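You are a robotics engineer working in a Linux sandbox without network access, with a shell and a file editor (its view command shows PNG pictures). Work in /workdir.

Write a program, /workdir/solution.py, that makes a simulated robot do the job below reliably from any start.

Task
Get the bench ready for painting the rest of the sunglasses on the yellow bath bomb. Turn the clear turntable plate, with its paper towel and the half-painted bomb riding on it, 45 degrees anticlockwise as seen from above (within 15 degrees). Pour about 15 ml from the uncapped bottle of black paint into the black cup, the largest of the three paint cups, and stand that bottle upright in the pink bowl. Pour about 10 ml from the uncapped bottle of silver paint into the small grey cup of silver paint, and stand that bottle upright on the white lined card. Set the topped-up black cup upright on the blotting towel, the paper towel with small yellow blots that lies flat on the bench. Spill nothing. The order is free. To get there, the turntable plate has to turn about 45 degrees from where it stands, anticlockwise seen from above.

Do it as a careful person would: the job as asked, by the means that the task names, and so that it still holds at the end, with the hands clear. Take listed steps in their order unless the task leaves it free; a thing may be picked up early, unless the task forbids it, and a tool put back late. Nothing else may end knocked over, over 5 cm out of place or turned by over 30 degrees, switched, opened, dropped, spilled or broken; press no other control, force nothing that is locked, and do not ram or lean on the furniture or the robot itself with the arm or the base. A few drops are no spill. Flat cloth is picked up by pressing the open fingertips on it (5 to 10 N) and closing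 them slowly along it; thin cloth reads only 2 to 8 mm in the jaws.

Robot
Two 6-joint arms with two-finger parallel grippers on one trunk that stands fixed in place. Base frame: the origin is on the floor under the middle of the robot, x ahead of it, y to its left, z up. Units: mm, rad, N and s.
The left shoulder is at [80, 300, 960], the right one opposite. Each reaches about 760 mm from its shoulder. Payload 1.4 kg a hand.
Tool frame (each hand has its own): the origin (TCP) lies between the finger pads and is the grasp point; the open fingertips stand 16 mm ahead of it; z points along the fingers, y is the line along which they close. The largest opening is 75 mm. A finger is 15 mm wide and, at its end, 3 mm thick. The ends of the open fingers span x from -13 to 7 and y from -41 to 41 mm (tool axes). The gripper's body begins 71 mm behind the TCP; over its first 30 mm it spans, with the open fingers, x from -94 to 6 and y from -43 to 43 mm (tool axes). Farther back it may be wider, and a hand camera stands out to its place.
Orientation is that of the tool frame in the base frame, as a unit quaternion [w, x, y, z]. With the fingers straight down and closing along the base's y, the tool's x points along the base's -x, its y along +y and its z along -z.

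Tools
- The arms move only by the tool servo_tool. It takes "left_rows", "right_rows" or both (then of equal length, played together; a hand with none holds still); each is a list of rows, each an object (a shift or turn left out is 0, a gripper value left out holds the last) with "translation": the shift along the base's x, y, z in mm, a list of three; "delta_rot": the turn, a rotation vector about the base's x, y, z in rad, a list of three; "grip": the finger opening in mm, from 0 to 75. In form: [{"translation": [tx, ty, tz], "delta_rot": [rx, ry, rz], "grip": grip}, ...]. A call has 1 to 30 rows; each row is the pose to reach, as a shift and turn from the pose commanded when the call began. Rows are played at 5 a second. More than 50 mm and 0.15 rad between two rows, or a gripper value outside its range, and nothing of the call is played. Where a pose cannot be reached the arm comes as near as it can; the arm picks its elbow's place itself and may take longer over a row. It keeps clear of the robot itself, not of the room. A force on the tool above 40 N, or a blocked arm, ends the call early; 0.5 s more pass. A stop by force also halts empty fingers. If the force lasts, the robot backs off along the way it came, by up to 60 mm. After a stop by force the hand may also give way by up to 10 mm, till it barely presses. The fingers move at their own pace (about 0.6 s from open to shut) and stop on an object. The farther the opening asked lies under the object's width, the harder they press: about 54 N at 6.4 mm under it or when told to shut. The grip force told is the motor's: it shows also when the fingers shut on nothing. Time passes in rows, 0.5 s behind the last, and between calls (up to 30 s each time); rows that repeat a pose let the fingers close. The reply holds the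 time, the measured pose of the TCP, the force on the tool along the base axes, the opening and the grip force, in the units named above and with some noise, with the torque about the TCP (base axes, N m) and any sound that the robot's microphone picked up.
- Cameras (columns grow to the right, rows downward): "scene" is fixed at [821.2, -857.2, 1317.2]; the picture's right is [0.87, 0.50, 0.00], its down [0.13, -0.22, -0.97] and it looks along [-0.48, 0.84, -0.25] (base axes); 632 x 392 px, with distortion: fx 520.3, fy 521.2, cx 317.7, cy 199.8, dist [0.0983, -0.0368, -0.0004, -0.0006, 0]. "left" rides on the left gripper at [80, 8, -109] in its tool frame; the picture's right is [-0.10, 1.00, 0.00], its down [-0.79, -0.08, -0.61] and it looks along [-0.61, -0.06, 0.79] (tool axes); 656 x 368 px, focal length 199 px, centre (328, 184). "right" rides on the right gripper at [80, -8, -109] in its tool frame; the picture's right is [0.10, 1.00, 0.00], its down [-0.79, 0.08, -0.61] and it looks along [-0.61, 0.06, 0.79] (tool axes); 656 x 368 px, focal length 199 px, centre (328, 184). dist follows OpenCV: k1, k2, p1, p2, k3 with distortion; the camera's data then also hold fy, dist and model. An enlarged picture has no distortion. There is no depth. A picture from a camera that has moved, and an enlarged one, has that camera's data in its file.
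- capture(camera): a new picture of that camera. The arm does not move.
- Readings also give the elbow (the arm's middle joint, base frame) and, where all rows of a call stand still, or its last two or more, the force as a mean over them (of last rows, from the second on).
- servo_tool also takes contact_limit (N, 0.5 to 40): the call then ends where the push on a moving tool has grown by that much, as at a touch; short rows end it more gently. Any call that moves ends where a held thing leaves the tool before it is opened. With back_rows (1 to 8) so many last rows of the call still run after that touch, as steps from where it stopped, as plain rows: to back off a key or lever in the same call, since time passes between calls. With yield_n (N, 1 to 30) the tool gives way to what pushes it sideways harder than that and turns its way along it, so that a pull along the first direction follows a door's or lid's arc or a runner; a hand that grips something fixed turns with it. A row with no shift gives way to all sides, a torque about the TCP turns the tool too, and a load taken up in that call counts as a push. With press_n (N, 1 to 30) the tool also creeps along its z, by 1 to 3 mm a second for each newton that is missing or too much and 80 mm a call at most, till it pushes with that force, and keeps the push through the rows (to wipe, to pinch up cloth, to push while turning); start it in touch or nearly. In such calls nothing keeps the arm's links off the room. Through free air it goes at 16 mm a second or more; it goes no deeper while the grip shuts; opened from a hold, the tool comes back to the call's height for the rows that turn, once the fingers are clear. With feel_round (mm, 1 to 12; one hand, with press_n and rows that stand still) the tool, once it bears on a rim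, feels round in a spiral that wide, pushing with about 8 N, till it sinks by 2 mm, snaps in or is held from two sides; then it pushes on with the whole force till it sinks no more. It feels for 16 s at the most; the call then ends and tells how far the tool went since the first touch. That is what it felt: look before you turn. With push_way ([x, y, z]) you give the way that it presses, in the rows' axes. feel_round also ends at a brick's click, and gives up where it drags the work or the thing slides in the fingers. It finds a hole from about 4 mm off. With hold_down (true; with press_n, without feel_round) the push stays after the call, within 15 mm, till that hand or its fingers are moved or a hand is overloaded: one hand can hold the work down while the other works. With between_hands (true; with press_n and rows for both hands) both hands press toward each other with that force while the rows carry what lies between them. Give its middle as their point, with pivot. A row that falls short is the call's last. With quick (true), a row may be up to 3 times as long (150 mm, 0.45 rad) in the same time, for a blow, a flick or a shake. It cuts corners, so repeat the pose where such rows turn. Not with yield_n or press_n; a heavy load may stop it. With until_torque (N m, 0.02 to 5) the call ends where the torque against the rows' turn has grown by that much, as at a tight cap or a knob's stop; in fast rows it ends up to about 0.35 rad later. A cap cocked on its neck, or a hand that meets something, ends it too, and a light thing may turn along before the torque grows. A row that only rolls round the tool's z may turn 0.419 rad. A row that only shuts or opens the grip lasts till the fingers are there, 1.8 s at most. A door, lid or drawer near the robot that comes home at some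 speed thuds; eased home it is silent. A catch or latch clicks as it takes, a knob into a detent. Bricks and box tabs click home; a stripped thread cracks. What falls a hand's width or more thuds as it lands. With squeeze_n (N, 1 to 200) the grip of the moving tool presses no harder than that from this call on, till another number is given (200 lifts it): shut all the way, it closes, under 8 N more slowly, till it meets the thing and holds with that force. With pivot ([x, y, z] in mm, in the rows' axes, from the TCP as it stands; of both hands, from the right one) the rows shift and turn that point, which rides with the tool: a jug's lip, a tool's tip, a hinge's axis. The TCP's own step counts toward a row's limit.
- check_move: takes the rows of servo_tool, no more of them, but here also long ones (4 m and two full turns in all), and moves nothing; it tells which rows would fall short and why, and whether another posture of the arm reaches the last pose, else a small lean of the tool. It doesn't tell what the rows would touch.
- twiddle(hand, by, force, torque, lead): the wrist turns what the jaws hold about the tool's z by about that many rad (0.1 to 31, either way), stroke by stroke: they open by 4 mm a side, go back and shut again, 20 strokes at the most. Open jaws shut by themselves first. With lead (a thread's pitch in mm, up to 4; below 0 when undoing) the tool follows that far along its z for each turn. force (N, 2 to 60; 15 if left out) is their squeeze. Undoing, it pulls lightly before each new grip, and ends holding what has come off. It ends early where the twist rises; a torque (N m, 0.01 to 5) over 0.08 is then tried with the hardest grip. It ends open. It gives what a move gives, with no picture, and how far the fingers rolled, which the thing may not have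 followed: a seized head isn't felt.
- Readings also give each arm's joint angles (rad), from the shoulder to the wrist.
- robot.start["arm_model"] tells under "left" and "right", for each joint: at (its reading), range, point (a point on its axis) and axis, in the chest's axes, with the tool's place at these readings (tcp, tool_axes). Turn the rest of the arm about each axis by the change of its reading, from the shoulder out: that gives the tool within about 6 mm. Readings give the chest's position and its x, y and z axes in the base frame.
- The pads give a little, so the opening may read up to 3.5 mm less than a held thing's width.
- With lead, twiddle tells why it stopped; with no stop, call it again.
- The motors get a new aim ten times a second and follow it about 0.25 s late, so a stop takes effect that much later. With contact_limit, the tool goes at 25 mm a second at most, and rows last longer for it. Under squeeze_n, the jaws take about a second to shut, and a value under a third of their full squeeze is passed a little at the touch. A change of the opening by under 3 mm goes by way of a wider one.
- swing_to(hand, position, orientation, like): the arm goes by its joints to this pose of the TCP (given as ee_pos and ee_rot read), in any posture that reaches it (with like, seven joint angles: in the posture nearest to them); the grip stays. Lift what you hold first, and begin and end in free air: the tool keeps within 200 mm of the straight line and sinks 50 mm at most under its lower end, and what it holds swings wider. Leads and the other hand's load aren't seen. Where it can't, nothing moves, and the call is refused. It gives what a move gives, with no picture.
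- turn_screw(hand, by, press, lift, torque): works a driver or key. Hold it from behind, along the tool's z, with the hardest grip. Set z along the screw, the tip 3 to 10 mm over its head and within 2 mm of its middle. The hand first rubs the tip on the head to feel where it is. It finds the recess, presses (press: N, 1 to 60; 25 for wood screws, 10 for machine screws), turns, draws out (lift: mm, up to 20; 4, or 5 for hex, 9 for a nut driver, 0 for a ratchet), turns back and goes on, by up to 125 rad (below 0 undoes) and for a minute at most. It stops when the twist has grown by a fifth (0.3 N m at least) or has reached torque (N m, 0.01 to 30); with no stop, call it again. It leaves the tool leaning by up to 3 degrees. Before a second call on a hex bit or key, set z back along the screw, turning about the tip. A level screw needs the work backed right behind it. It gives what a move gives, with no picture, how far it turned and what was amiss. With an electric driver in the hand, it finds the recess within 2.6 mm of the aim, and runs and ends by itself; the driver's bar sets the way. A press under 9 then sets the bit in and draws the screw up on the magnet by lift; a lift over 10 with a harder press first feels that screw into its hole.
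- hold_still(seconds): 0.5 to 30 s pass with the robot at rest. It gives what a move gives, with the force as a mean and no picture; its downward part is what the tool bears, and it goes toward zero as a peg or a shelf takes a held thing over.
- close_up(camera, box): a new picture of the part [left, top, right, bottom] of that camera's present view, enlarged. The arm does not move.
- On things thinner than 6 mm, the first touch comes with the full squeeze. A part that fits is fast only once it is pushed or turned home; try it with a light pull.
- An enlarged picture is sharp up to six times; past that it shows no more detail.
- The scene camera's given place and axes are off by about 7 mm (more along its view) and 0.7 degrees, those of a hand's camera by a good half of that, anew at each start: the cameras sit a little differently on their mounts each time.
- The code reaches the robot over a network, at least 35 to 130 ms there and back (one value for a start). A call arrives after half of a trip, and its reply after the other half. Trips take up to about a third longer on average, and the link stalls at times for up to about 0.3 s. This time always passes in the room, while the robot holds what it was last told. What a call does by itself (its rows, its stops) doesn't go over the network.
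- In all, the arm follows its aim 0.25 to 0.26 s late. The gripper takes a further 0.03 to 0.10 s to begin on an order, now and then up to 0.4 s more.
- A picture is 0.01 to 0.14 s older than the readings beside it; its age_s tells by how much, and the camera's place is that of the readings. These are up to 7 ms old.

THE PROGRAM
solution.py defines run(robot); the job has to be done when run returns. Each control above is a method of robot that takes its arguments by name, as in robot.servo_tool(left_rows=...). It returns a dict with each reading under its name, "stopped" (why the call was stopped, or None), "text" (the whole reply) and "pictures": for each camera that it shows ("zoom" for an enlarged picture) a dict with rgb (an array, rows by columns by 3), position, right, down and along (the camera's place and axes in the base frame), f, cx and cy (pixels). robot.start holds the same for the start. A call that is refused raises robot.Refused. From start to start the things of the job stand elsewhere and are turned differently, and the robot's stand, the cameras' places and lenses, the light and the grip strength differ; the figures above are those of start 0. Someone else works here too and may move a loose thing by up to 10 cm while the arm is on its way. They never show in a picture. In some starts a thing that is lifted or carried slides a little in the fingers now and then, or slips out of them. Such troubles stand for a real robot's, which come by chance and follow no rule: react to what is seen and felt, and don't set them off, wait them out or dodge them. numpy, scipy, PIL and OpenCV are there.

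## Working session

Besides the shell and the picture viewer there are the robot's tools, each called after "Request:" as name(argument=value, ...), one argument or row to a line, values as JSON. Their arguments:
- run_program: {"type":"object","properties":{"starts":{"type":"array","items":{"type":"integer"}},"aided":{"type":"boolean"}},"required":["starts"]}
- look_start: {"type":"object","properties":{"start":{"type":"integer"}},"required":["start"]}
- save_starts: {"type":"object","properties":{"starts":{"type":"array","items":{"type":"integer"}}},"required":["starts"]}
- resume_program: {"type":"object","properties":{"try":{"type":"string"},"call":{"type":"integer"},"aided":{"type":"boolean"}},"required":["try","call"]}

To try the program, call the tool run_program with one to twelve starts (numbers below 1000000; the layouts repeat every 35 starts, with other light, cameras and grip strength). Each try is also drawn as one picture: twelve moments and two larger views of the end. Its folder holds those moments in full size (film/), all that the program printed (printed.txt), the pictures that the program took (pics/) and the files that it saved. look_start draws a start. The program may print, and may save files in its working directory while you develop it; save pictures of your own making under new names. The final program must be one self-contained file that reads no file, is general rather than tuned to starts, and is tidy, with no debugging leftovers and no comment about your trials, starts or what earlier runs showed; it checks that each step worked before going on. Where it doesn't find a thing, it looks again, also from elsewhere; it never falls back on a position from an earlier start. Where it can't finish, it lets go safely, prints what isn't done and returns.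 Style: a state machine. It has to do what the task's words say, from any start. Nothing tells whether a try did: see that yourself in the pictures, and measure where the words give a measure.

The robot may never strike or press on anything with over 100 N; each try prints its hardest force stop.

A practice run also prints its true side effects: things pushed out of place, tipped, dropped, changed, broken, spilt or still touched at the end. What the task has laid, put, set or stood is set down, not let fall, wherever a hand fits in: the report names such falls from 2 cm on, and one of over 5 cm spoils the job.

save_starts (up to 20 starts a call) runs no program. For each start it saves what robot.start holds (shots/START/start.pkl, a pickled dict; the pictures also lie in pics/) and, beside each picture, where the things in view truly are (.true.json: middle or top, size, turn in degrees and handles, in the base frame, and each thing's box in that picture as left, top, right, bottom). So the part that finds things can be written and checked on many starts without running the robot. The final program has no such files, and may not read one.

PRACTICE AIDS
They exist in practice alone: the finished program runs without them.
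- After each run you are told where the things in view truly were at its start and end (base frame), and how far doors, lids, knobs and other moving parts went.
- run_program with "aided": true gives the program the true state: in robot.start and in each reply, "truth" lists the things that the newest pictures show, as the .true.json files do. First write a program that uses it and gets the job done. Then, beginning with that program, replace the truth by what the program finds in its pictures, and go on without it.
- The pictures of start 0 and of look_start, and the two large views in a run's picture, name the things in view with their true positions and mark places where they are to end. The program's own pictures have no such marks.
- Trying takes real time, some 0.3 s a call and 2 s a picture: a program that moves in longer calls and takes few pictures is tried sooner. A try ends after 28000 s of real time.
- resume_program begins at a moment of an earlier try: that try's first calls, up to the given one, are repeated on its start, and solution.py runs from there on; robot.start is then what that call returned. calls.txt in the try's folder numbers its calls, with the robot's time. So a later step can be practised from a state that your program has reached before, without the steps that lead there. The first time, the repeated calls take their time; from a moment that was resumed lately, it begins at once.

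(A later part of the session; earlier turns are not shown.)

```bash
cd /workdir && cat src/p2_views.py
```

```text
# ---------------------------------------------------------------- pictures and the bench map

def blur(image, sigma):
    return cv2.GaussianBlur(image, (0, 0), sigma)


def camera_pose(picture):
    pose = shift(*picture["position"])
    axes = np.array([picture["right"], picture["down"], picture["along"]]).T
    pose[:3, :3] = Rotation.from_matrix(axes).as_matrix()
    return pose


class Grid:
    """Level points in rows (along x) and columns (along y)."""

    def __init__(self, low, high, cell):
        self.low, self.cell = np.array(low, float), cell
        x, y = np.meshgrid(*(np.arange(a, b, cell) for a, b in zip(low, high)), indexing="ij")
        self.xy = np.stack([x, y], -1)
        self.shape = x.shape

    @classmethod
    def around(cls, centre, reach, cell):
        return cls(centre[:2] - reach, centre[:2] + reach, cell)


BENCH_GRID = Grid((290, -850), (980, 750), 1.5)


class View:
    """A picture without distortion, and the pose of the camera that took it."""

    def __init__(self, picture, pose=None):
        self.rgb, self.f = picture["rgb"], picture["f"]
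        self.centre = np.array([picture["cx"], picture["cy"]]) - 0.5
        self.lens = np.array([[self.f, 0, self.centre[0]], [0, self.f, self.centre[1]], [0, 0, 1]])
        self.free = np.ones(self.rgb.shape[:2], np.float32)
        if "dist" in picture:
            lens = self.lens.copy()
            lens[1, 1] = picture["fy"]
            self.rgb, self.free = (cv2.undistort(a, lens, np.array(picture["dist"], float), None, self.lens)
                                   for a in (self.rgb, self.free))
        self.size = np.array(self.free.shape[::-1])
        self.pose = camera_pose(picture) if pose is None else pose
        self.expected = self.pose
        red, green, blue = np.moveaxis(np.log(self.rgb.astype(np.float32) + 6), -1, 0)
        self.tones = np.dstack([(red + green + blue) / 3, red - green, green - blue])
        self.bench_tone = np.zeros(3, np.float32)
        self.located = False

    @property
    def eye(self):
        return self.pose[:3, 3]

    def project(self, points):
        local = (points - self.eye) @ self.pose[:3, :3]
        depth = local[..., 2:]
        return np.where(depth > 5, local[..., :2] / np.maximum(depth, 5) * self.f + self.centre, -1e4)

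    def rays(self, pixels):
        """Directions in the camera's own axes."""
        return np.concatenate([(pixels - self.centre) / self.f, np.ones(pixels.shape[:-1] + (1,))], -1)

    def at_pixels(self, image, pixels):
        pixels = pixels.astype(np.float32)
        flat = cv2.remap(image, pixels.reshape(-1, pixels.shape[-2], 2), None, cv2.INTER_LINEAR)
        return flat.reshape(pixels.shape[:-1] + image.shape[2:])

    def at_points(self, image, points):
        return self.at_pixels(image, self.project(points))

    def from_above(self, image, grid, z):
        """The image as it would lie on the level plane at height z."""
        plane = np.array([[0, grid.cell, grid.low[0] - self.eye[0]],
                          [grid.cell, 0, grid.low[1] - self.eye[1]], [0, 0, z - self.eye[2]]])
        warp = self.lens @ self.pose[:3, :3].T @ plane
        out = cv2.warpPerspective(image, warp, grid.shape[::-1], flags=cv2.INTER_LINEAR | cv2.WARP_INVERSE_MAP)
        rows, columns = np.ogrid[:grid.shape[0], :grid.shape[1]]
        out[warp[2, 0] * columns < 5 - warp[2, 2] - warp[2, 1] * rows] = 0
        return out

    def outline(self, points):
        """The convex outline, in pixels, of those of the points that lie ahead."""
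        pixels = self.project(points)
        pixels = pixels[pixels[:, 0] != -1e4].astype(np.float32)
        return cv2.convexHull(pixels)[:, 0] if len(pixels) > 2 else pixels

    def cover(self, mask, points, value=0):
        outline = self.outline(points)
        if len(outline) > 2:
            cv2.fillConvexPoly(mask, np.round(outline).astype(np.int32), value)

    def hide(self, balls):
        """Marks what lies behind a convex set of balls as not seen."""
        ways = np.array([w for w in itertools.product((-1, 0, 1), repeat=3) if any(w)], float)
        skin = balls[:, None, :3] + (balls[:, None, 3:] + 1) * ways / norm(ways)[:, None]
        self.cover(self.free, skin.reshape(-1, 3))

    def texture(self):
        """The bench top's mottle from above, and where it shows. Also learns the bench's colour."""
        tones = self.from_above(self.tones, BENCH_GRID, BENCH)
        seen = self.from_above(self.free, BENCH_GRID, BENCH) > 0.99
        seen &= norm(BENCH_GRID.xy - self.eye[:2]) < 4.5 * (self.eye[2] - BENCH)
        if seen.sum() < 1000:
            return np.zeros((2,) + BENCH_GRID.shape, np.float32)
        smooth = blur(tones, 1.0)
        sample = smooth[seen][::5]
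        self.bench_tone = np.median(sample[sample[:, 0] > np.percentile(sample[:, 0], 75) - 0.4], 0)
        off = smooth - self.bench_tone
        bench = seen & (np.abs(off[..., 0] + 0.05) < 0.5) & (np.abs(off[..., 1:]).max(-1) < 0.075)
        bench = cv2.erode(bench.astype(np.float32), np.ones((7, 7)))
        grey = tones[..., 0] * bench
        fine, coarse = (blur(grey, s) / (blur(bench, s) + 1e-6) for s in (0.9, 3.5))
        mottle = (fine - coarse) * bench
        return mottle / (np.sqrt(blur(mottle ** 2, 8) / (blur(bench, 8) + 1e-6)) + 1e-3), bench

    def rays_to(self, spots):
        """Directions, in the camera's own axes, to spots (x, y) of the bench."""
        return (np.c_[spots, np.full(len(spots), BENCH)] - self.eye) @ self.pose[:3, :3]

    def landing(self, rays):
        """Where rays meet the bench, and how these spots move with a nudge of the camera."""
        ways = rays @ self.pose[:3, :3].T
        ways = ways * (BENCH - self.eye[2]) / ways[:, 2:]
        slide = np.concatenate([np.tile(np.eye(2), (len(ways), 1, 1)), -ways[:, :2, None] / ways[:, 2:, None]], -1)
        return (self.eye + ways)[:, :2], np.concatenate([slide, np.cross(ways[:, None], slide)], -1)


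def match_textures(first, second, reach, count, half=18):
    """Pairs of bench spots that look alike in two textures, at most reach cells apart."""
    (a, a_shown), (b, b_shown) = first, second
    width = 2 * half + 1
    share = cv2.blur(a_shown, (width, width))
    usable = (share > 0.6) & (cv2.blur(b_shown, (width, width)) > 0.5)
    stride = max(10, int(np.sqrt(usable.sum() / count)))
    b = np.pad(b, reach)
    pairs = []
    for i, j in np.argwhere(usable[half:-half:stride, half:-half:stride]) * stride:
        score = cv2.matchTemplate(b[i:i + width + 2 * reach, j:j + width + 2 * reach],
                                  a[i:i + width, j:j + width], cv2.TM_CCORR)
        m, n = np.unravel_index(score.argmax(), score.shape)
        if score[m, n] > 0.28 * width ** 2 * share[i + half, j + half] and 0 < min(m, n) <= max(m, n) < 2 * reach:
            peak = np.array([m + vertex(*score[m - 1:m + 2, n]), n + vertex(*score[m, n - 1:n + 2])])
            spot = BENCH_GRID.xy[i + half, j + half]
            pairs.append([spot, spot + (peak - reach) * BENCH_GRID.cell])
    return np.array(pairs).reshape(-1, 2, 2)


def vertex(before, at, after):
    """Where the parabola through three evenly spaced values peaks, from the middle one."""
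    return (before - after) / (2 * min(before + after - 2 * at, -1e-9))


POSE_PRIOR = np.repeat([1 / 10.0, 1 / (3 * DEG)], 3) ** 2


def adjust_together(views, ties):
    """Moves the cameras till tied rays meet on the bench. Returns each view's count of good ties."""
    size = 6 * len(views)
    heights = np.tile([0, 0, 1.0, 0, 0, 0], len(views))
    for scale in (20, 10, 5, 3, 2, 1.5, 1, 1, 0.7, 0.7):
        weights = np.tile(POSE_PRIOR, len(views))
        matrix = np.diag(weights) + 100 * np.outer(heights, heights)
        slope = weights * np.concatenate([step_between(v.expected, v.pose) for v in views])
        good = np.zeros(len(views))
        for i, j, rays_i, rays_j in ties:
            (a, move_a), (b, move_b) = views[i].landing(rays_i), views[j].landing(rays_j)
            weight = 1 / (scale + norm(a - b) ** 2 / scale) ** 2
            move = np.concatenate([move_a, -move_b], -1)
            index = np.r_[6 * i:6 * i + 6, 6 * j:6 * j + 6]
            matrix[np.ix_(index, index)] += np.einsum("n,nka,nkb->ab", weight, move, move)
            slope[index] += np.einsum("n,nka,nk->a", weight, move, a - b)
            good[[i, j]] += (norm(a - b) < 1.2).sum()
        for view, step in zip(views, np.linalg.solve(matrix, -slope).reshape(-1, 6)):
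            view.pose = nudge(view.pose, step)
    return good


def register(views):
    """Brings a set of views into agreement about the bench top."""
    for reach in (44, 10, 4):
        textures = [view.texture() for view in views]
        ties = []
        for i, j in itertools.combinations(range(len(views)), 2):
            pairs = match_textures(textures[i], textures[j], reach, 45)
            if len(pairs) >= 4:
                ties.append((i, j, views[i].rays_to(pairs[:, 0]), views[j].rays_to(pairs[:, 1])))
        for view, good in zip(views, adjust_together(views, ties)):
            view.located = good >= 30


class BenchMap:
    """The mottle of the bench top, by which later pictures are placed."""

    def __init__(self, views):
        mottle, count = (sum(part) for part in zip(*(view.texture() for view in views)))
        self.texture = mottle / np.maximum(count, 1) ** 0.85, np.minimum(count, 1)

    def locate(self, view):
        """Corrects the view's pose, if it shows enough of the bench."""
        for reach in (16, 4):
            pairs = match_textures(view.texture(), self.texture, reach, 130)
            if len(pairs) < 15:
                view.pose = view.expected
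                return
            rays = view.rays_to(pairs[:, 0])
            for scale in (8, 4, 2, 1, 0.6, 0.6):
                spots, move = view.landing(rays)
                miss = spots - pairs[:, 1]
                weight = 1 / (scale + norm(miss) ** 2 / scale) ** 2
                matrix = np.diag(10 * POSE_PRIOR) + np.einsum("n,nka,nkb->ab", weight, move, move)
                slope = (10 * POSE_PRIOR * step_between(view.expected, view.pose)
                         + np.einsum("n,nka,nk->a", weight, move, miss))
                view.pose = nudge(view.pose, np.linalg.solve(matrix, -slope))
        change = step_between(view.expected, view.pose)
        view.located = ((norm(miss) < 1).sum() >= max(15, 0.4 * len(miss))
                        and norm(change[:3]) < 15 and norm(change[3:]) < 4 * DEG)
        if not view.located:
            view.pose = view.expected
```

```bash
cd /workdir && cat src/p3_find.py
```

```text
# ---------------------------------------------------------------- finding things

# Weights on a view's tones (brightness, red over green, green over blue): 1 is a clear contrast.
GREY, WHITE, BRIGHT = (-1.5, -2.2, -2.2), (2.2, -3.0, -3.0), (6.0, 0.0, 0.0)
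PAINT, PINK, YELLOW = (-2.5, -2.5, -2.5), (0.0, 8.0, -8.0), (0.0, 0.0, 3.0)


@dataclass(eq=False)
class Mark:
    """Points at one height with a tone: an outline if they have normals, else a patch."""
    points: np.ndarray
    tone: tuple
    normals: np.ndarray = None
    gap: float = 3.0
    weight: float = 1.0


def round_mark(radius, z, tone, gap=3.0, weight=1.0, facing=1):
    return Mark(circle(radius, z, 24), tone, circle(facing, 0, 24), gap, weight)


def oblong_mark(length, width, z, centre=(0, 0)):
    corners = np.array([(1, 1), (-1, 1), (-1, -1), (1, -1), (1, 1)]) * (length / 2, width / 2) + centre
    points = np.concatenate([np.linspace(a, b, 15)[1::2] for a, b in zip(corners, corners[1:])])
    normals = np.repeat([(0, 1, 0), (-1, 0, 0), (0, -1, 0), (1, 0, 0)], 7, 0)
    return Mark(np.c_[points, np.full(len(points), z)], WHITE, normals.astype(float), 6.0)


@dataclass(eq=False)
class Shape:
    """What a kind of thing looks like. The first mark is the outline by which it is measured."""
    marks: list
    cell: float
    wall: tuple = ()
    hollow: bool = False
    sides: tuple = ()
    symmetry: float = 0.0
    floor: float = 0.0
    arcs: tuple = ()

    @property
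    def radius(self):
        return min(self.sides) / 2 if self.sides else max(r for r, _ in self.wall)

    @property
    def height(self):
        return self.wall[-1][1]

    def skin(self):
        if self.sides:
            return self.marks[0].points + 3 * self.marks[0].normals
        return np.concatenate([circle(r + 2, z, 16) for r, z in self.wall])

    def balls(self):
        radii, heights = np.transpose(self.wall)
        centres = np.concatenate([circle(np.interp(z, heights, radii) - 2, z, 10)
                                  for z in np.linspace(2, self.height - 2, int(self.height / 16) + 1)])
        return np.c_[centres, np.full(len(centres), 2.5)]

    def distances(self):
        """A table of distances to the wall, by height and by distance from the axis."""
        outline = [(0, self.wall[0][1]), *self.wall] + ([] if self.hollow else [(0, self.height)])
        outline = [np.round(outline).astype(np.int32)]
        free = cv2.polylines(np.ones((200, 220), np.uint8), outline, False, 0)
        return ndimage.distance_transform_edt(free if self.hollow else cv2.fillPoly(free, outline, 0))


def cup_shape(foot, rim, height):
    return Shape([round_mark(rim, height - 1, GREY), round_mark(foot, 1, GREY, weight=0.5),
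                  Mark(circle(0.75 * rim, height - 1, 12), GREY, weight=0.5)],
                 2.0, ((foot, 0), (rim - 2, height - 2), (rim, height)), arcs=((foot, 0, False), (rim, height, False)))


BOTTLE = Shape([round_mark(13.4, 88, BRIGHT, 1.8), round_mark(10, 88, BRIGHT, 1.8, facing=-1),
                round_mark(18, 3, PAINT, weight=0.7), Mark(circle(10, 8, 8), PAINT, weight=0.7)],
               1.5, ((18.5, 0), (19.1, 72), (10.5, 87), (13.4, 87.3), (13.4, 89.3), (10.3, 89.5), (10.3, 103)),
               arcs=((18.7, 0.3, False), (13.4, 89.3, False), (13.4, 87.3, True),
                     (10.3, 87.3, False), (10.3, 87.3, True)))
BLACK_CUP, SILVER_CUP = cup_shape(22, 35.2, 36), cup_shape(18.5, 29.2, 27)
BOWL = Shape([round_mark(58, 49, PINK, 4.0), Mark(circle(40, 49, 12), PINK)],
             3.0, ((22, 4), (38, 12), (49, 25), (55, 38), (58, 51)), hollow=True, floor=7.0)
LID = Shape([round_mark(13.5, 14, WHITE), Mark(circle(8, 14, 8), WHITE)], 2.5, ((14, 0), (14, 16)))
CARD = Shape([oblong_mark(127, 76, 1), Mark(circle(25, 1, 8), WHITE, weight=0.5)],
             4.0, sides=(127, 76), symmetry=np.pi, floor=2.0)
BLOTTER = Shape([oblong_mark(230, 152, 0.5), Mark(circle(55, 0.5, 8), WHITE, weight=0.5)],
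                4.0, sides=(230, 152), symmetry=np.pi, floor=1.0)
# The turntable shows by its towel and the bomb. Its origin is the pivot; the towel overhangs along -x.
TURNTABLE = Shape([oblong_mark(175, 138, 18, (-10, 2.8)), Mark(circle(22, 32, 8), YELLOW, weight=0.5),
                   Mark(circle(34, 33, 24) + [-4, 4, 0], YELLOW, circle(1, 0, 24), 5.0, 0.5)],
                  4.0, ((120, 0), (120, 21), (45, 22), (45, 55)), sides=(152, 152), symmetry=2 * np.pi)


@dataclass(eq=False)
class Thing:
    name: str
    shape: Shape
    pose: np.ndarray

    @property
    def place(self):
        return self.pose[:3, 3]


def toned(view, tone):
    return (view.tones - view.bench_tone) @ np.array(tone, np.float32)


def likeness(shape, views, grid, foot=BENCH):
    """How well the shape fits the views at each grid point (0 to 1), and at which turn."""
    pad = int(max(norm(m.points[:, :2]).max() + m.gap for m in shape.marks) / grid.cell) + 2
    rows, columns = grid.shape
    wide = Grid(grid.low - pad * grid.cell, grid.xy[-1, -1] + (pad + 1) * grid.cell, grid.cell)
    yaws = np.arange(0, shape.symmetry or 1e-3, 5 * DEG)
    total = np.zeros((len(yaws), rows, columns), np.float32)

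    def window(image, point):
        i, j = np.round(point[:2] / grid.cell).astype(int) + pad
        return image[i:i + rows, j:j + columns]

    for mark in shape.marks:
        z = foot + mark.points[0, 2]
        layers = [(v.from_above(toned(v, mark.tone), wide, z), v.from_above(v.free, wide, z) > 0.99) for v in views]
        if shape.symmetry:
            count = sum(seen for _, seen in layers).astype(np.float32)
            layers = [(sum(np.clip(tone, -0.3, 2) * seen for tone, seen in layers) / np.maximum(count, 1), count > 0)]
        for score, angle in zip(total, yaws):
            fit, shown = np.zeros((2, rows, columns), np.float32)
            gaps = 0 if mark.normals is None else mark.gap * mark.normals
            inner, outer = (carry(turn("z", angle), mark.points + side * gaps) for side in (-1, 1))
            for (tone, seen), (a, b) in itertools.product(layers, zip(inner, outer)):
                both = window(seen, a) & window(seen, b)
                contrast = window(tone, a) - (0 if mark.normals is None else window(tone, b))
                fit += np.clip(contrast, -0.5, 1) * both
                shown += both
            score += mark.weight * fit / (shown + len(inner) * (0.1 + 0.03 * len(layers)))
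    return total.max(0) / sum(m.weight for m in shape.marks), yaws[total.argmax(0)]


def search(shape, views, low, high, taken=(), foot=BENCH):
    """The likeliest pose of the shape in a part of the bench, clear of the taken things, and its likeness."""
    grid = Grid(low, high, shape.cell)
    score, yaws = likeness(shape, views, grid, foot)
    for other in taken:
        score[norm(grid.xy - other.place[:2]) < 0.7 * (other.shape.radius + shape.radius)] = 0
    best = np.unravel_index(score.argmax(), score.shape)
    return shift(*grid.xy[best], foot) @ turn("z", yaws[best]), score[best]


def edge_offsets(view, image, points, normals, reach):
    """For each point, how far along its normal the image falls most, by how much, and if all that shows."""
    along = np.linspace(-reach - 1.5, reach + 1.5, 61)
    lines = points[:, None] + along[:, None] * normals[:, None]
    profile = view.at_points(image, lines)
    fall = -ndimage.gaussian_filter1d(profile, 2.0, axis=1, order=1)
    span = int(1.5 / (along[1] - along[0]))
    at = span + fall[:, span:-span].argmax(1)
    rows = np.arange(len(at))
    return along[at], profile[rows, at - span] - profile[rows, at + span], view.at_points(view.free, lines).min(1) > 0.99


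def refine(shape, views, pose):
    """Fits the shape's outline closely. Returns the pose, the share of the shown outline that
    agrees, and how many whole outlines' worth agree."""
    mark = shape.marks[0]
    images = [toned(view, mark.tone) for view in views]
    for reach, scale in ((mark.gap + 1.5, 1.5), (2.5, 0.5)):
        points, normals = carry(pose, mark.points), mark.normals @ pose[:3, :3].T
        moves = np.c_[normals[:, :2], np.cross(points - pose[:3, 3], normals)[:, 2] / 100]
        offsets, weights, shown = [], [], 0
        for view, image in zip(views, images):
            offset, contrast, seen = edge_offsets(view, image, points, normals, reach)
            across = norm(np.cross(points - view.eye, normals)) / norm(points - view.eye) ** 2
            sharp = np.minimum(view.f * across, 2.5)
            seen &= sharp > 0.3
            offsets.append(offset)
            weights.append(seen * (contrast > 0.25) * sharp)
            shown += seen.sum()
        offsets, weights, moves = np.ravel(offsets), np.ravel(weights), np.tile(moves, (len(views), 1))
        step = np.zeros(3)
        for _ in range(8):
            trust = weights / (1 + ((offsets - moves @ step) / scale) ** 2)
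            step = np.linalg.solve(moves.T * trust @ moves + 0.05 * np.eye(3), moves.T @ (trust * offsets))
        pose = nudge(pose, np.r_[step[:2], 0, 0, 0, step[2] / 100])
    agree = ((weights > 0) & (np.abs(offsets - moves @ step) < 0.35 * mark.gap + 0.2)).sum()
    return pose, agree / max(shown, 1), agree / len(points)


def side_edges(shape, eye):
    """Points and normals of the edges that a round thing shows to an eye beside it, in its own frame."""
    radii, heights = np.transpose(shape.wall)
    z = np.linspace(3, shape.height - 3, 22)
    r = np.interp(z, heights, radii)
    flare = np.clip(np.gradient(r, z), -1, 1)
    rows = [(side * np.arccos(r / norm(eye[:2])), r, z, 1, -flare) for side in (1, -1)]
    rows += [(np.linspace(-1.2, 1.2, 13) + behind * np.pi, radius, height, 0, 1) for radius, height, behind in shape.arcs]
    angle, r, z, out, up = np.concatenate([np.broadcast_arrays(*row) for row in rows], 1)
    angle = angle + np.arctan2(eye[1], eye[0])
    normals = np.c_[out * np.cos(angle), out * np.sin(angle), up]
    return np.c_[r * np.cos(angle), r * np.sin(angle), z], normals / norm(normals)[:, None]


def fit_in_hand(shape, view, tool, hold):
    """The pose in the tool of a thing that may have slid along the fingers, and how well it fits (0 to 1)."""
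    points, normals = side_edges(shape, (np.linalg.inv(tool @ hold) @ view.pose)[:3, 3])
    tones = blur(view.tones * np.float32([1, 2, 2]), 0.7)
    chance = np.random.default_rng(0)

    def slid(steps):
        x, z, pitch, y, roll = steps.T
        return turn("y", pitch * DEG) @ hold @ shift(x, y, z) @ turn("x", roll * DEG)

    best = np.zeros((1, 5))
    for scale, gap, kept in ((1, 2.0, 60), (0.4, 1.4, 30), (0.2, 1.0, 20), (0.1, 0.8, 10), (0.05, 0.8, 10)):
        spread = np.maximum(scale * np.array([5, 9, 6, 0.5, 0.4]), [0, 0, 0, 0.15, 0.1])
        steps = np.r_[best, best[chance.integers(len(best), size=3000)] + chance.normal(size=(3000, 5)) * spread]
        inner, outer = (view.at_points(tones, carry(tool @ slid(steps), points + side * gap * normals))
                        for side in (-1, 1))
        fit = np.tanh(norm(inner - outer) / 0.3).mean(1) - 0.02 * np.tanh(steps[:, [0, 2]] ** 2 / 25).sum(1)
        best = steps[np.argsort(-fit)[:kept]]
    return slid(np.median(best, 0)), fit.max()


def inner_radius(cup, z):
    (foot, _), (top, height) = cup.shape.wall[:2]
    return foot - 1.5 + (top - foot) * z / height


def millilitres(cup, level):
    """What a cup holds up to a level."""
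    low, high = inner_radius(cup, 0), inner_radius(cup, level)
    return np.pi * level * (low ** 2 + low * high + high ** 2) / 3000


def in_sight(cup, points, eye):
    """Which points on a cup's inner wall face the eye, and show through the cup's mouth."""
    points, ways = points - cup.place, eye - points
    at_rim = points + ways * (cup.shape.height - points[..., 2:]) / ways[..., 2:]
    facing = -(points * ways)[..., :2].sum(-1) / (norm(points[..., :2]) * norm(ways[..., :2]))
    return (facing > 0.3) & (norm(at_rim[..., :2]) < cup.shape.radius - 5)


def paint_level(cup, view, lowest):
    """The height of the line where the paint meets the cup's far wall, and how clear it is (0 to 1)."""
    heights = np.arange(lowest - 0.8, cup.shape.height - 3, 0.1)
    points = cup.place + np.array([circle(inner_radius(cup, z), z, 144) for z in heights])
    tones = view.at_points(blur(view.tones * np.float32([1, 2, 2]), 1.0), points)
    seen = in_sight(cup, points, view.eye) & (view.at_points(view.free, points) > 0.99)
    seen = seen[16:] & seen[:-16]
    edge = (np.tanh(norm(tones[16:] - tones[:-16]) / 0.35) * seen).sum(1) / (seen.sum(1) + 3)
    edge = ndimage.gaussian_filter1d(edge, 4.0)
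    return heights[8 + edge.argmax()], edge.max()


def paint_darkness(bottle, views):
    """How much darker than the bench the lower part of a bottle looks."""
    points = carry(bottle.pose, circle(8, 8, 8))[None]
    return -np.median(np.concatenate([(v.at_points(v.tones, points)[..., 0] - v.bench_tone[0])
                                      [v.at_points(v.free, points) > 0.99] for v in views]))


CLUTTER_GRID = Grid((200, -900), (930, 900), 6.0)
CLUTTER_LEVELS = BENCH + np.arange(0, 216, 6.0)


def find_clutter(views, things):
    """Cells above the bench that other objects may fill: no view sees through them to bare bench."""
    shape = CLUTTER_GRID.shape + CLUTTER_LEVELS.shape
    empty, filled = np.zeros((2,) + shape)
    for view in views:
        off = blur(view.tones, 0.7) - view.bench_tone
        bare = (off[..., 0] > -0.6) & (off[..., 0] < 0.45) & (np.abs(off[..., 1:]).max(-1) < 0.07)
        other = view.free * ~bare
        bare = view.free * bare
        for thing in things:
            view.cover(other, carry(thing.pose, thing.shape.skin()))
            if thing.shape in (CARD, BLOTTER):
                view.cover(bare, carry(thing.pose, thing.shape.skin()), 1)
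        for k, z in enumerate(CLUTTER_LEVELS):
            empty[..., k] += view.from_above(bare, CLUTTER_GRID, z)
            filled[..., k] += view.from_above(other, CLUTTER_GRID, z)
    cells = np.logical_and.accumulate((filled > 1.5) & (empty < 0.5 + 0.12 * filled), -1)
    front = np.argmax((empty[..., 0] > 2 * filled[..., 0] + 1).mean(1) > 0.6)
    cells[:front + 3] = False
    return cells
```

```bash
cd /workdir && cat src/p4_plan.py src/p5_arm.py
```

```text
# ---------------------------------------------------------------- planning

LEAST_GAP, LEAST_ROOM = 3.0, 0.05
HEADINGS = np.arange(0, 360, 10) * DEG
PARKED = np.array([0.0, -0.45, 0.05, -0.15, 0.0, 0.0])
LIP = np.array([10.0, 0.0, 103.0])
LIP_OVER_RIM, LIP_BEFORE_MIDDLE = 22.0, 8.0
MOST_TILT = 95 * DEG
PLATE_PUSHED_AT = np.array([-52.0, 81.0, 14.0])
PLATE_RUN_UP = 11 * DEG


def pointing(heading, pitch):
    """Tool poses with the fingers along a heading, pitched down from level, closing level."""
    return turn("z", heading) @ turn("y", pitch - np.pi / 2) @ FINGERS_DOWN


def side_grips(pitches, heights):
    """Tool poses in a round thing's own frame."""
    pitch, height = combinations(pitches, heights)
    return shift(0, 0, height) @ pointing(0, pitch * DEG)


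@dataclass
class Handling:
    """How a kind of thing is gripped. The way in is a series of shifts from the grip, in the thing's frame."""
    grips: np.ndarray
    way_in: np.ndarray
    lift: float
    opening: float
    squeeze: float
    width: float


HANDLING = {BOTTLE: Handling(side_grips([26, 30, 36, 43, 50], [46, 52, 58]),
                             shift([-60, -30, 0], 0, [78, 39, 0]), 75.0, 66.0, 50.0, 37.0),
            BLACK_CUP: Handling(side_grips([37, 41, 46, 52, 60, 70, 80], [26]),
                                shift([-55, -45, -40, 0], 0, [65, 25, 2, 0]), 45.0, OPEN, 20.0, 66.0)}
BOMB = Shape([], 0.0, ((50, 0), (50, 55)))
STREAM = Shape([], 0.0, ((13, 0), (13, LIP_OVER_RIM + 4)))


def pouring_pose(cup, heading, spin, tilt):
    """A bottle's poses over the cup, tilted toward a heading, and spun about its own axis."""
    height = cup.shape.height + LIP_OVER_RIM + 125 * np.maximum(np.cos(tilt) - np.cos(78 * DEG), 0)
    return (shift(*cup.place) @ turn("z", heading) @ shift(-LIP_BEFORE_MIDDLE, 0, height)
            @ turn("y", tilt) @ shift(*-LIP) @ turn("z", spin))


def pushing_pose(plate, turned, orientation):
    """Tool poses with the shut fingertips at the bare side of the plate, once that has turned so far."""
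    tip = carry(plate.pose @ turn("z", turned), PLATE_PUSHED_AT[None])[..., 0, :]
    return shift(*np.moveaxis(tip, -1, 0)) @ orientation @ shift(-1, 0, -14)


def strain(margin, least):
    """A cost that grows as a margin shrinks, and has no bound below the least margin."""
    return np.where(margin > least, 4 * least / np.maximum(margin, least), np.inf)


def look_up(table, *indices):
    return ndimage.map_coordinates(table, indices, order=1, mode="nearest")


def apart(balls, others):
    """The least gap between sets of balls and one other set."""
    gap = np.full(balls.shape[:-2], np.inf)
    for other in others:
        gap = np.minimum(gap, (norm(balls[..., :3] - other[:3]) - balls[..., 3]).min(-1) - other[3])
    return gap


def coarse(balls):
    """Fewer and larger balls that fill the same space."""
    balls = balls.reshape(-1, 4)
    balls = balls[np.argsort(-balls[:, 3])]
    return balls[np.unique(balls[:, :3] // 25, axis=0, return_index=True)[1]] + [0, 0, 0, 12]


def rising(arm, pose, height, inward):
    """Postures from the pose up toward a height, and by a share of that toward the shoulder, while in reach."""
    rise = max(height - pose[2, 3], 0)
    way = (arm.base - pose)[:2, 3]
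    first = shift(0, 0, min(rise, 20)) @ pose
    q = arm.solve(straight(pose, first, shift(*way / norm(way) * inward * max(rise - 20, 0), rise) @ pose))
    room = arm.room(q)
    return q[np.logical_and.accumulate(room >= min(room[0], LEAST_ROOM))]


class Planner:
    """Knows what stands on the bench, and picks the ways of working that leave the most room."""

    def __init__(self, things, clutter):
        self.things = things
        self.clutter = (ndimage.distance_transform_edt(~clutter) - 0.5) * CLUTTER_GRID.cell

    def gap(self, balls, things):
        """The least gap between each set of balls and the given things or the clutter."""
        centres = balls[..., :3]
        cells = (centres - [*CLUTTER_GRID.low, BENCH]) / CLUTTER_GRID.cell
        distance = look_up(self.clutter, *np.moveaxis(cells, -1, 0))
        for thing in things:
            if thing.shape.wall:
                local = centres - thing.place
                distance = np.minimum(distance, look_up(thing.shape.distances, local[..., 2], norm(local[..., :2])))
        return (distance - balls[..., 3]).min(-1)

    def others(self, *left_out):
        return [thing for thing in self.things if thing not in left_out]

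    def cost(self, arm, q, opening, things):
        """The cost of each of several series of postures."""
        cost = strain(arm.room(q).min(-1), LEAST_ROOM)
        possible = np.flatnonzero(np.isfinite(cost))
        for some in np.array_split(possible, len(possible) * q.shape[1] // 3000 + 1):
            if len(some):
                balls = arm.balls(q[some], opening)
                over_bench = (balls[..., 2] - 1.25 * balls[..., 3]).min(-1) - BENCH
                cost[some] += strain(np.minimum(self.gap(balls, things), 1.5 * over_bench).min(-1), LEAST_GAP)
        return cost

    def costs(self, arm, series, grips, opening, things):
        """The costs, by grip and series, of leading a thing through several series of poses."""
        return np.array([self.cost(arm, arm.solve(series @ grip), opening, things) for grip in grips])

    def stands(self, arm, thing, spots, grips, extra=0.0):
        """For each grip, the least cost of taking or leaving the thing at one of the spots, and its pose."""
        spot, heading = combinations(np.arange(len(spots)), HEADINGS)
        poses = shift(*np.transpose(spots))[spot] @ turn("z", heading)
        handling = HANDLING[thing.shape]
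        way = np.concatenate([handling.way_in, shift(0, 0, [handling.lift])])
        costs = self.costs(arm, poses[:, None] @ way, grips, handling.opening, self.others(thing))
        costs += np.broadcast_to(extra, len(spots))[spot]
        return costs.min(1), poses[costs.argmin(1)]

    def pours(self, arm, bottle, cup, grips):
        """For each grip, the least cost of pouring into the cup, and the heading and spin for it."""
        heading, spin = combinations(HEADINGS, HEADINGS)
        tilts = np.r_[np.array([0, 25, 50, 68, 78]) * DEG, MOST_TILT]
        series = pouring_pose(cup, heading[:, None], spin[:, None], tilts)
        stream = Thing("stream", STREAM, shift(0, 0, cup.shape.height) @ cup.pose)
        costs = self.costs(arm, series, grips, 2 * BOTTLE.radius, self.others(bottle) + [stream])
        balls = carry_balls(series[spin == 0], BOTTLE.balls)
        costs += np.repeat(strain(self.gap(balls, self.others(bottle, cup)).min(-1), 2 * LEAST_GAP), len(HEADINGS))
        return costs.min(1), np.c_[heading, spin][costs.argmin(1)]

    def pushes(self, arm, plate, angle):
        """The least cost of pushing the plate round by the angle, and the tool's orientation for it."""
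        heading, pitch, roll = combinations(np.arange(-90, -6, 7.5) * DEG, np.r_[22:40:2, 40:71:6] * DEG,
                                            np.arange(-105, 106, 15) * DEG)
        orientations = pointing(heading + yaw(plate.pose), pitch) @ turn("z", roll)
        series = pushing_pose(plate, np.linspace(-PLATE_RUN_UP, angle, 5), orientations[:, None])
        series = np.concatenate([series, shift(0, 0, 50) @ series[:, [0, -1]]], 1)
        cost = self.cost(arm, arm.solve(series), 0.0, self.others(plate) + [Thing("bomb", BOMB, plate.pose)])
        return cost.min(), orientations[cost.argmin()]

    def free_spots(self, thing, goal):
        """Spots well inside its goal for the thing to stand on, and a cost for each."""
        if goal.shape is not BLOTTER:
            return [goal.place + goal.shape.floor * UP], 0.0
        x, y = combinations(*(np.linspace(-1, 1, count) * max(side / 2 - thing.shape.radius - 12, 0)
                              for side, count in zip(goal.shape.sides, (13, 5))))
        spots = carry(goal.pose, np.c_[x, y, np.full(len(x), goal.shape.floor)])
        gap = self.gap(carry_balls(shift(*spots.T), thing.shape.balls), self.others(thing))
        return spots, strain(gap, LEAST_GAP) + np.hypot(x / goal.shape.sides[0], y / goal.shape.sides[1]) * 8

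    def route(self, arm, goal, other):
        """Postures that take the arm, with its load upright, over everything to the goal posture."""
        paths = []
        for height, inward in [(BENCH, 0)] + list(itertools.product((990, 1030, 1070, 1110, 1150), (0, 0.7))):
            first, last = (rising(arm, pose, height, inward) for pose in (arm.pose, arm.tool(goal)))
            for via in ([], [PARKED]) if arm.load is None else ([],):
                across = joint_line(first[-1], *via, last[-1])
                if arm.load:
                    across = arm.solve(levelled(arm.tool(across) @ arm.hold) @ np.linalg.inv(arm.hold))
                paths.append(np.concatenate([first, across, last[::-1]]))
        costs = [self.route_cost(arm, path, coarse(other.balls(other.joints, OPEN))) for path in paths]
        if not np.isfinite(min(costs)):
            raise Trouble(f"no clear way was found for the {arm.hand} arm")
        return paths[np.argmin(costs)]

    def route_cost(self, arm, path, other_arm):
        """Margins count in full only away from the path's two ends, which are given."""
        tools = arm.tool(path)
        steps = step_between(tools[:-1], tools[1:])
        along = np.r_[0, np.cumsum(norm(steps[:, :3]) + 100 * norm(steps[:, 3:]))]
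        inside = np.minimum(along, along[-1] - along)
        balls = arm.balls(path, arm.opening if arm.load is None else arm.width)
        if arm.load:
            balls = np.concatenate([balls, carry_balls(tools @ arm.hold, arm.load.shape.balls)], -2)
        lowest = (balls[..., 2] - balls[..., 3]).min(-1) - BENCH
        gap = np.min([self.gap(balls, self.others(arm.load)), lowest, apart(balls, other_arm)], 0)
        room = arm.room(path)
        ends = [0, -1]
        if gap.min() < min(LEAST_GAP, gap[ends].min() - 1) or room.min() < min(0, room[ends].min() - 0.01):
            return np.inf
        aside = np.minimum(*(norm(tools[:, :2, 3] - tools[k, :2, 3]) for k in ends))
        tight = np.maximum(np.minimum(30, 0.4 * inside) - gap, 0).max()
        low = np.maximum(np.minimum(BOTTLE.height + 12, 3 * aside) - lowest, 0).max()
        return tight + 0.2 * low + along[-1] / 100

    def lookouts(self, arm, cup, swept, in_the_way):
        """Postures, the best first, from which the arm's camera sees the paint in the cup.
        They keep clear of the swept balls, and look past those in the way."""
        heading, pitch, distance, roll, aside = combinations(
            HEADINGS, np.array([32, 39, 46, 54, 62]) * DEG, (220, 280, 360, 460, 580),
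            np.array([30, 90, 150]) * DEG, np.array([-32, 0, 32]) * DEG)
        points = carry(cup.pose, circle(inner_radius(cup, 10), 10, 24))
        eyes = shift(*points.mean(0)) @ pointing(heading, pitch) @ turn("z", roll) @ shift(0, 0, -distance)
        q = arm.solve(eyes @ turn("y", aside) @ turn("x", 0.4 * np.abs(aside) - 27 * DEG) @ np.linalg.inv(arm.mount))
        cost = self.cost(arm, q[:, None], OPEN, self.things) + distance / 300 + np.abs(pitch / DEG - 48) / 20
        q, eyes, cost = (values[np.isfinite(cost)] for values in (q, eyes[:, None, :3, 3], cost))
        ways = (eyes - points) / norm(eyes - points)[..., None]
        sights = points[:, None] + ways[:, :, None] * np.geomspace(35, 260, 26)[:, None]
        sights = np.concatenate([sights, np.zeros_like(sights[..., :1])], -1)
        seen = in_sight(cup, points, eyes)
        seen[seen] = np.minimum(apart(sights[seen], in_the_way), self.gap(sights[seen], self.others(cup))) > 6
        balls = arm.balls(q, OPEN)
        cost += 2 * strain(seen.sum(1), 2) + 0.5 * strain(apart(balls, coarse(swept)), 15)
        cost += np.maximum(BENCH + BOTTLE.height + 15 - (balls[..., 2] - balls[..., 3])[:, 3:].min(1), 0) / 20
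        return q[np.argsort(cost)[:np.isfinite(cost).sum()]]


# ---------------------------------------------------------------- driving an arm

FINGERTIP = np.array([6.5, 0.0, 16.5])
FINGERTIP_BOX = [235, 110, 421, 214]
ROWS_A_CALL = 29
FAST, STEADY, GENTLE = 190.0, 90.0, 40.0


class Arm:
    """One arm. Its joints and poses are the true ones: readings plus what the pictures have shown."""

    def __init__(self, robot, hand):
        self.robot, self.hand, self.reply = robot, hand, robot.start
        self.base = self.read_base = shift(60, 300 * HANDS[hand], 960)
        self.offset = self.usual_offset = np.zeros(6)
        self.aim = self.read_pose
        self.mount = np.linalg.inv(self.aim) @ camera_pose(robot.start["pictures"][hand])
        self.opening = OPEN
        self.load = None
        self.hold = None

    @property
    def read_joints(self):
        return joints_of(self.hand, self.reply)

    @property
    def read_pose(self):
        return tool_pose(self.read_base, self.read_joints)

    @property
    def joints(self):
        return self.read_joints + self.offset

    @property
    def pose(self):
        return self.tool(self.joints)

    @property
    def width(self):
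        return self.reply[self.hand + "_width"]

    def tool(self, q):
        return tool_pose(self.base, q)

    def solve(self, poses):
        return solve_joints(self.base, poses)

    def room(self, q):
        return joint_room(q - self.offset)

    def parts(self):
        return arm_parts(self.base, self.joints, self.width, self.mount)

    def balls(self, q, opening):
        return np.concatenate(arm_parts(self.base, q, opening, self.mount), -2)

    def rows(self, aims):
        """Servo rows for the given aims, the last of which becomes the arm's aim."""
        steps = step_between(self.aim, np.array(aims))
        self.aim = aims[-1]
        return [{"translation": s[:3].tolist(), "delta_rot": s[3:].tolist(), "grip": float(self.opening)}
                for s in steps]

    def take(self, reply):
        self.reply = reply
        if reply["stopped"]:
            self.aim = self.read_pose

    def send(self, aims, **options):
        self.take(self.robot.servo_tool(**{self.hand + "_rows": self.rows(aims)}, **options))
        if self.reply["stopped"]:
            raise Trouble(f"the {self.hand} arm was stopped: {self.reply['stopped']}")

    def paced(self, path, speed, keep_lead=False):
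        """Splits a path of postures into calls, each a list of aims that sets off and ends softly."""
        aims = tool_pose(self.read_base, path - self.offset)
        lead = step_between(aims[0], self.aim)
        steps = step_between(aims[:-1], aims[1:])
        effort = np.max([norm(steps[:, :3]), 290 * norm(steps[:, 3:]),
                         220 * np.abs(np.diff(path, axis=0)).max(1)], 0)
        clock = np.r_[0, np.cumsum(effort + 1e-6)] / speed * 5
        calls = int(clock[-1] / (ROWS_A_CALL - 4)) + 1
        count = int(clock[-1] / calls) + 4
        pace = np.minimum(np.minimum(np.arange(count), np.arange(count)[::-1]) + 0.5, 3)
        out = []
        for call in range(calls):
            done = (call + np.cumsum(pace) / pace.sum()) / calls
            postures = np.stack([np.interp(done * clock[-1], clock, q) for q in path.T], -1)
            out.append([nudge(aim, lead * (1 if keep_lead else 1 - part))
                        for aim, part in zip(tool_pose(self.read_base, postures - self.offset), done)])
        return out

    def follow(self, path, speed, keep_lead=False):
        """Plays a path of postures. With keep_lead the aim stays as far ahead of the tool as it is."""
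        for aims in self.paced(path, speed, keep_lead):
            self.send(aims + aims[-1:])

    def move(self, *poses, speed=STEADY, keep_lead=False):
        """Moves the tool along straight lines."""
        self.follow(self.solve(straight(self.pose, *poses)), speed, keep_lead)

    def settle(self, goal, within=1.0, tries=3):
        """Leads the aim on until the soft joints have brought the tool to the goal."""
        for _ in range(tries):
            miss = step_between(self.pose, goal)
            if norm(miss[:3]) < within and norm(miss[3:]) < 0.7 * DEG * within:
                return
            limit = np.repeat([8, 0.05], 3)
            self.send([nudge(self.aim, np.clip(0.9 * miss, -limit, limit))] * 2)

    def grip(self, opening, **options):
        self.opening = opening
        self.send([self.aim] * 3, **options)

    def saw_from(self, camera):
        """Takes over the camera pose that a located picture has shown."""
        def misfit(extra):
            miss = step_between(self.tool(self.read_joints + self.usual_offset + extra),
                                camera @ np.linalg.inv(self.mount))
            return np.r_[miss[:3] / 0.15, miss[3:] / (0.08 * DEG), extra / (0.6 * DEG)]
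        self.offset = self.usual_offset + least_squares(misfit, np.zeros(6)).x


def follow_together(arms, paths):
    """Plays a path with each arm at the same time."""
    for calls in itertools.zip_longest(*(arm.paced(path, FAST) for arm, path in zip(arms, paths))):
        calls = [aims or [arm.aim] for arm, aims in zip(arms, calls)]
        count = max(map(len, calls)) + 1
        reply = arms[0].robot.servo_tool(**{arm.hand + "_rows": arm.rows(aims + aims[-1:] * (count - len(aims)))
                                            for arm, aims in zip(arms, calls)})
        for arm in arms:
            arm.take(reply)
        if reply["stopped"]:
            raise Trouble(f"the arms were stopped: {reply['stopped']}")


def fingertips_in_camera(views, opening):
    """Rays to the two fingertips and how far these are apart, from close-ups against the bench."""
    grey = blur(np.max([view.rgb.mean(-1) for view in views], 0).astype(np.float32), 1.0)
    dark = grey < (np.percentile(grey, 60) + np.percentile(grey[-20:], 10)) / 2
    labels, count = ndimage.label(dark)
    if count < 2:
        raise Trouble("the fingertips do not show in the hand's camera")
    tips = []
    for finger in 1 + np.argsort(-np.bincount(labels.ravel())[1:])[:2]:
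        pixels = np.argwhere(labels == finger)[:, ::-1]
        top = pixels[:, 1].min()
        tips.append([pixels[pixels[:, 1] <= top + 4, 0].mean(), top])
    return views[0].rays(np.array(tips)), opening + 3.3


def mount_from_tips(rotation, rays, apart):
    """The camera's pose in the tool, given its turn and the rays to the two fingertips."""
    ways = rays @ rotation.T
    ways /= norm(ways[:, ::2])[:, None]
    mount = shift(*(FINGERTIP - ways.mean(0) * apart / abs(ways[0, 1] - ways[1, 1])))
    mount[:3, :3] = rotation
    return mount


# How far these may be off: an arm's joints, its camera's turn, its base's place and turn.
ARM_SPREAD = np.repeat([2.5 * DEG, 0.35 * DEG, 8.0, 1 * DEG], [6, 3, 3, 3])


def calibrate(arms, tips, shots, views):
    """Fits each arm's joint offsets, camera mount and base to the registered views, and these to scale."""
    middle = np.array([550.0, 0.0, BENCH])

    def in_base(x, pose):
        out = turn("z", x[0] * DEG) @ shift(*-middle) @ pose
        out[:3, 3] = middle + (1 + x[1] / 100) * out[:3, 3] + [10 * x[2], 10 * x[3], 0]
        return out

    def builds(x):
        for arm, tip, error in zip(arms, tips, x[4:].reshape(len(arms), -1) * ARM_SPREAD):
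            turned = nudge(arm.mount, np.r_[0, 0, 0, error[6:9]])
            yield error[:6], mount_from_tips(turned[:3, :3], *tip), nudge(arm.read_base, error[9:])

    def misfit(x):
        out = [x[4:]]
        for (offset, mount, base), taken in zip(builds(x), shots):
            readings, poses = zip(*((q, in_base(x, view.pose)) for q, view in taken if view.located))
            miss = step_between(tool_pose(base, readings + offset) @ mount, np.array(poses))
            out.append((miss / np.repeat([0.6, 0.15 * DEG], 3)).ravel())
        return np.concatenate(out)

    if min(sum(view.located for _, view in taken) for taken in shots) < 4:
        raise Trouble("too few pictures show the bench top")
    fit = least_squares(misfit, np.zeros(4 + len(arms) * len(ARM_SPREAD)), loss="soft_l1", f_scale=3.0)
    for arm, (offset, mount, base) in zip(arms, list(builds(fit.x))):
        arm.offset = arm.usual_offset = offset
        arm.mount, arm.base = mount, base
    for view in views:
        view.pose = view.expected = in_base(fit.x, view.pose) if view.located else view.expected
    return np.sqrt(np.mean(fit.fun ** 2))
```

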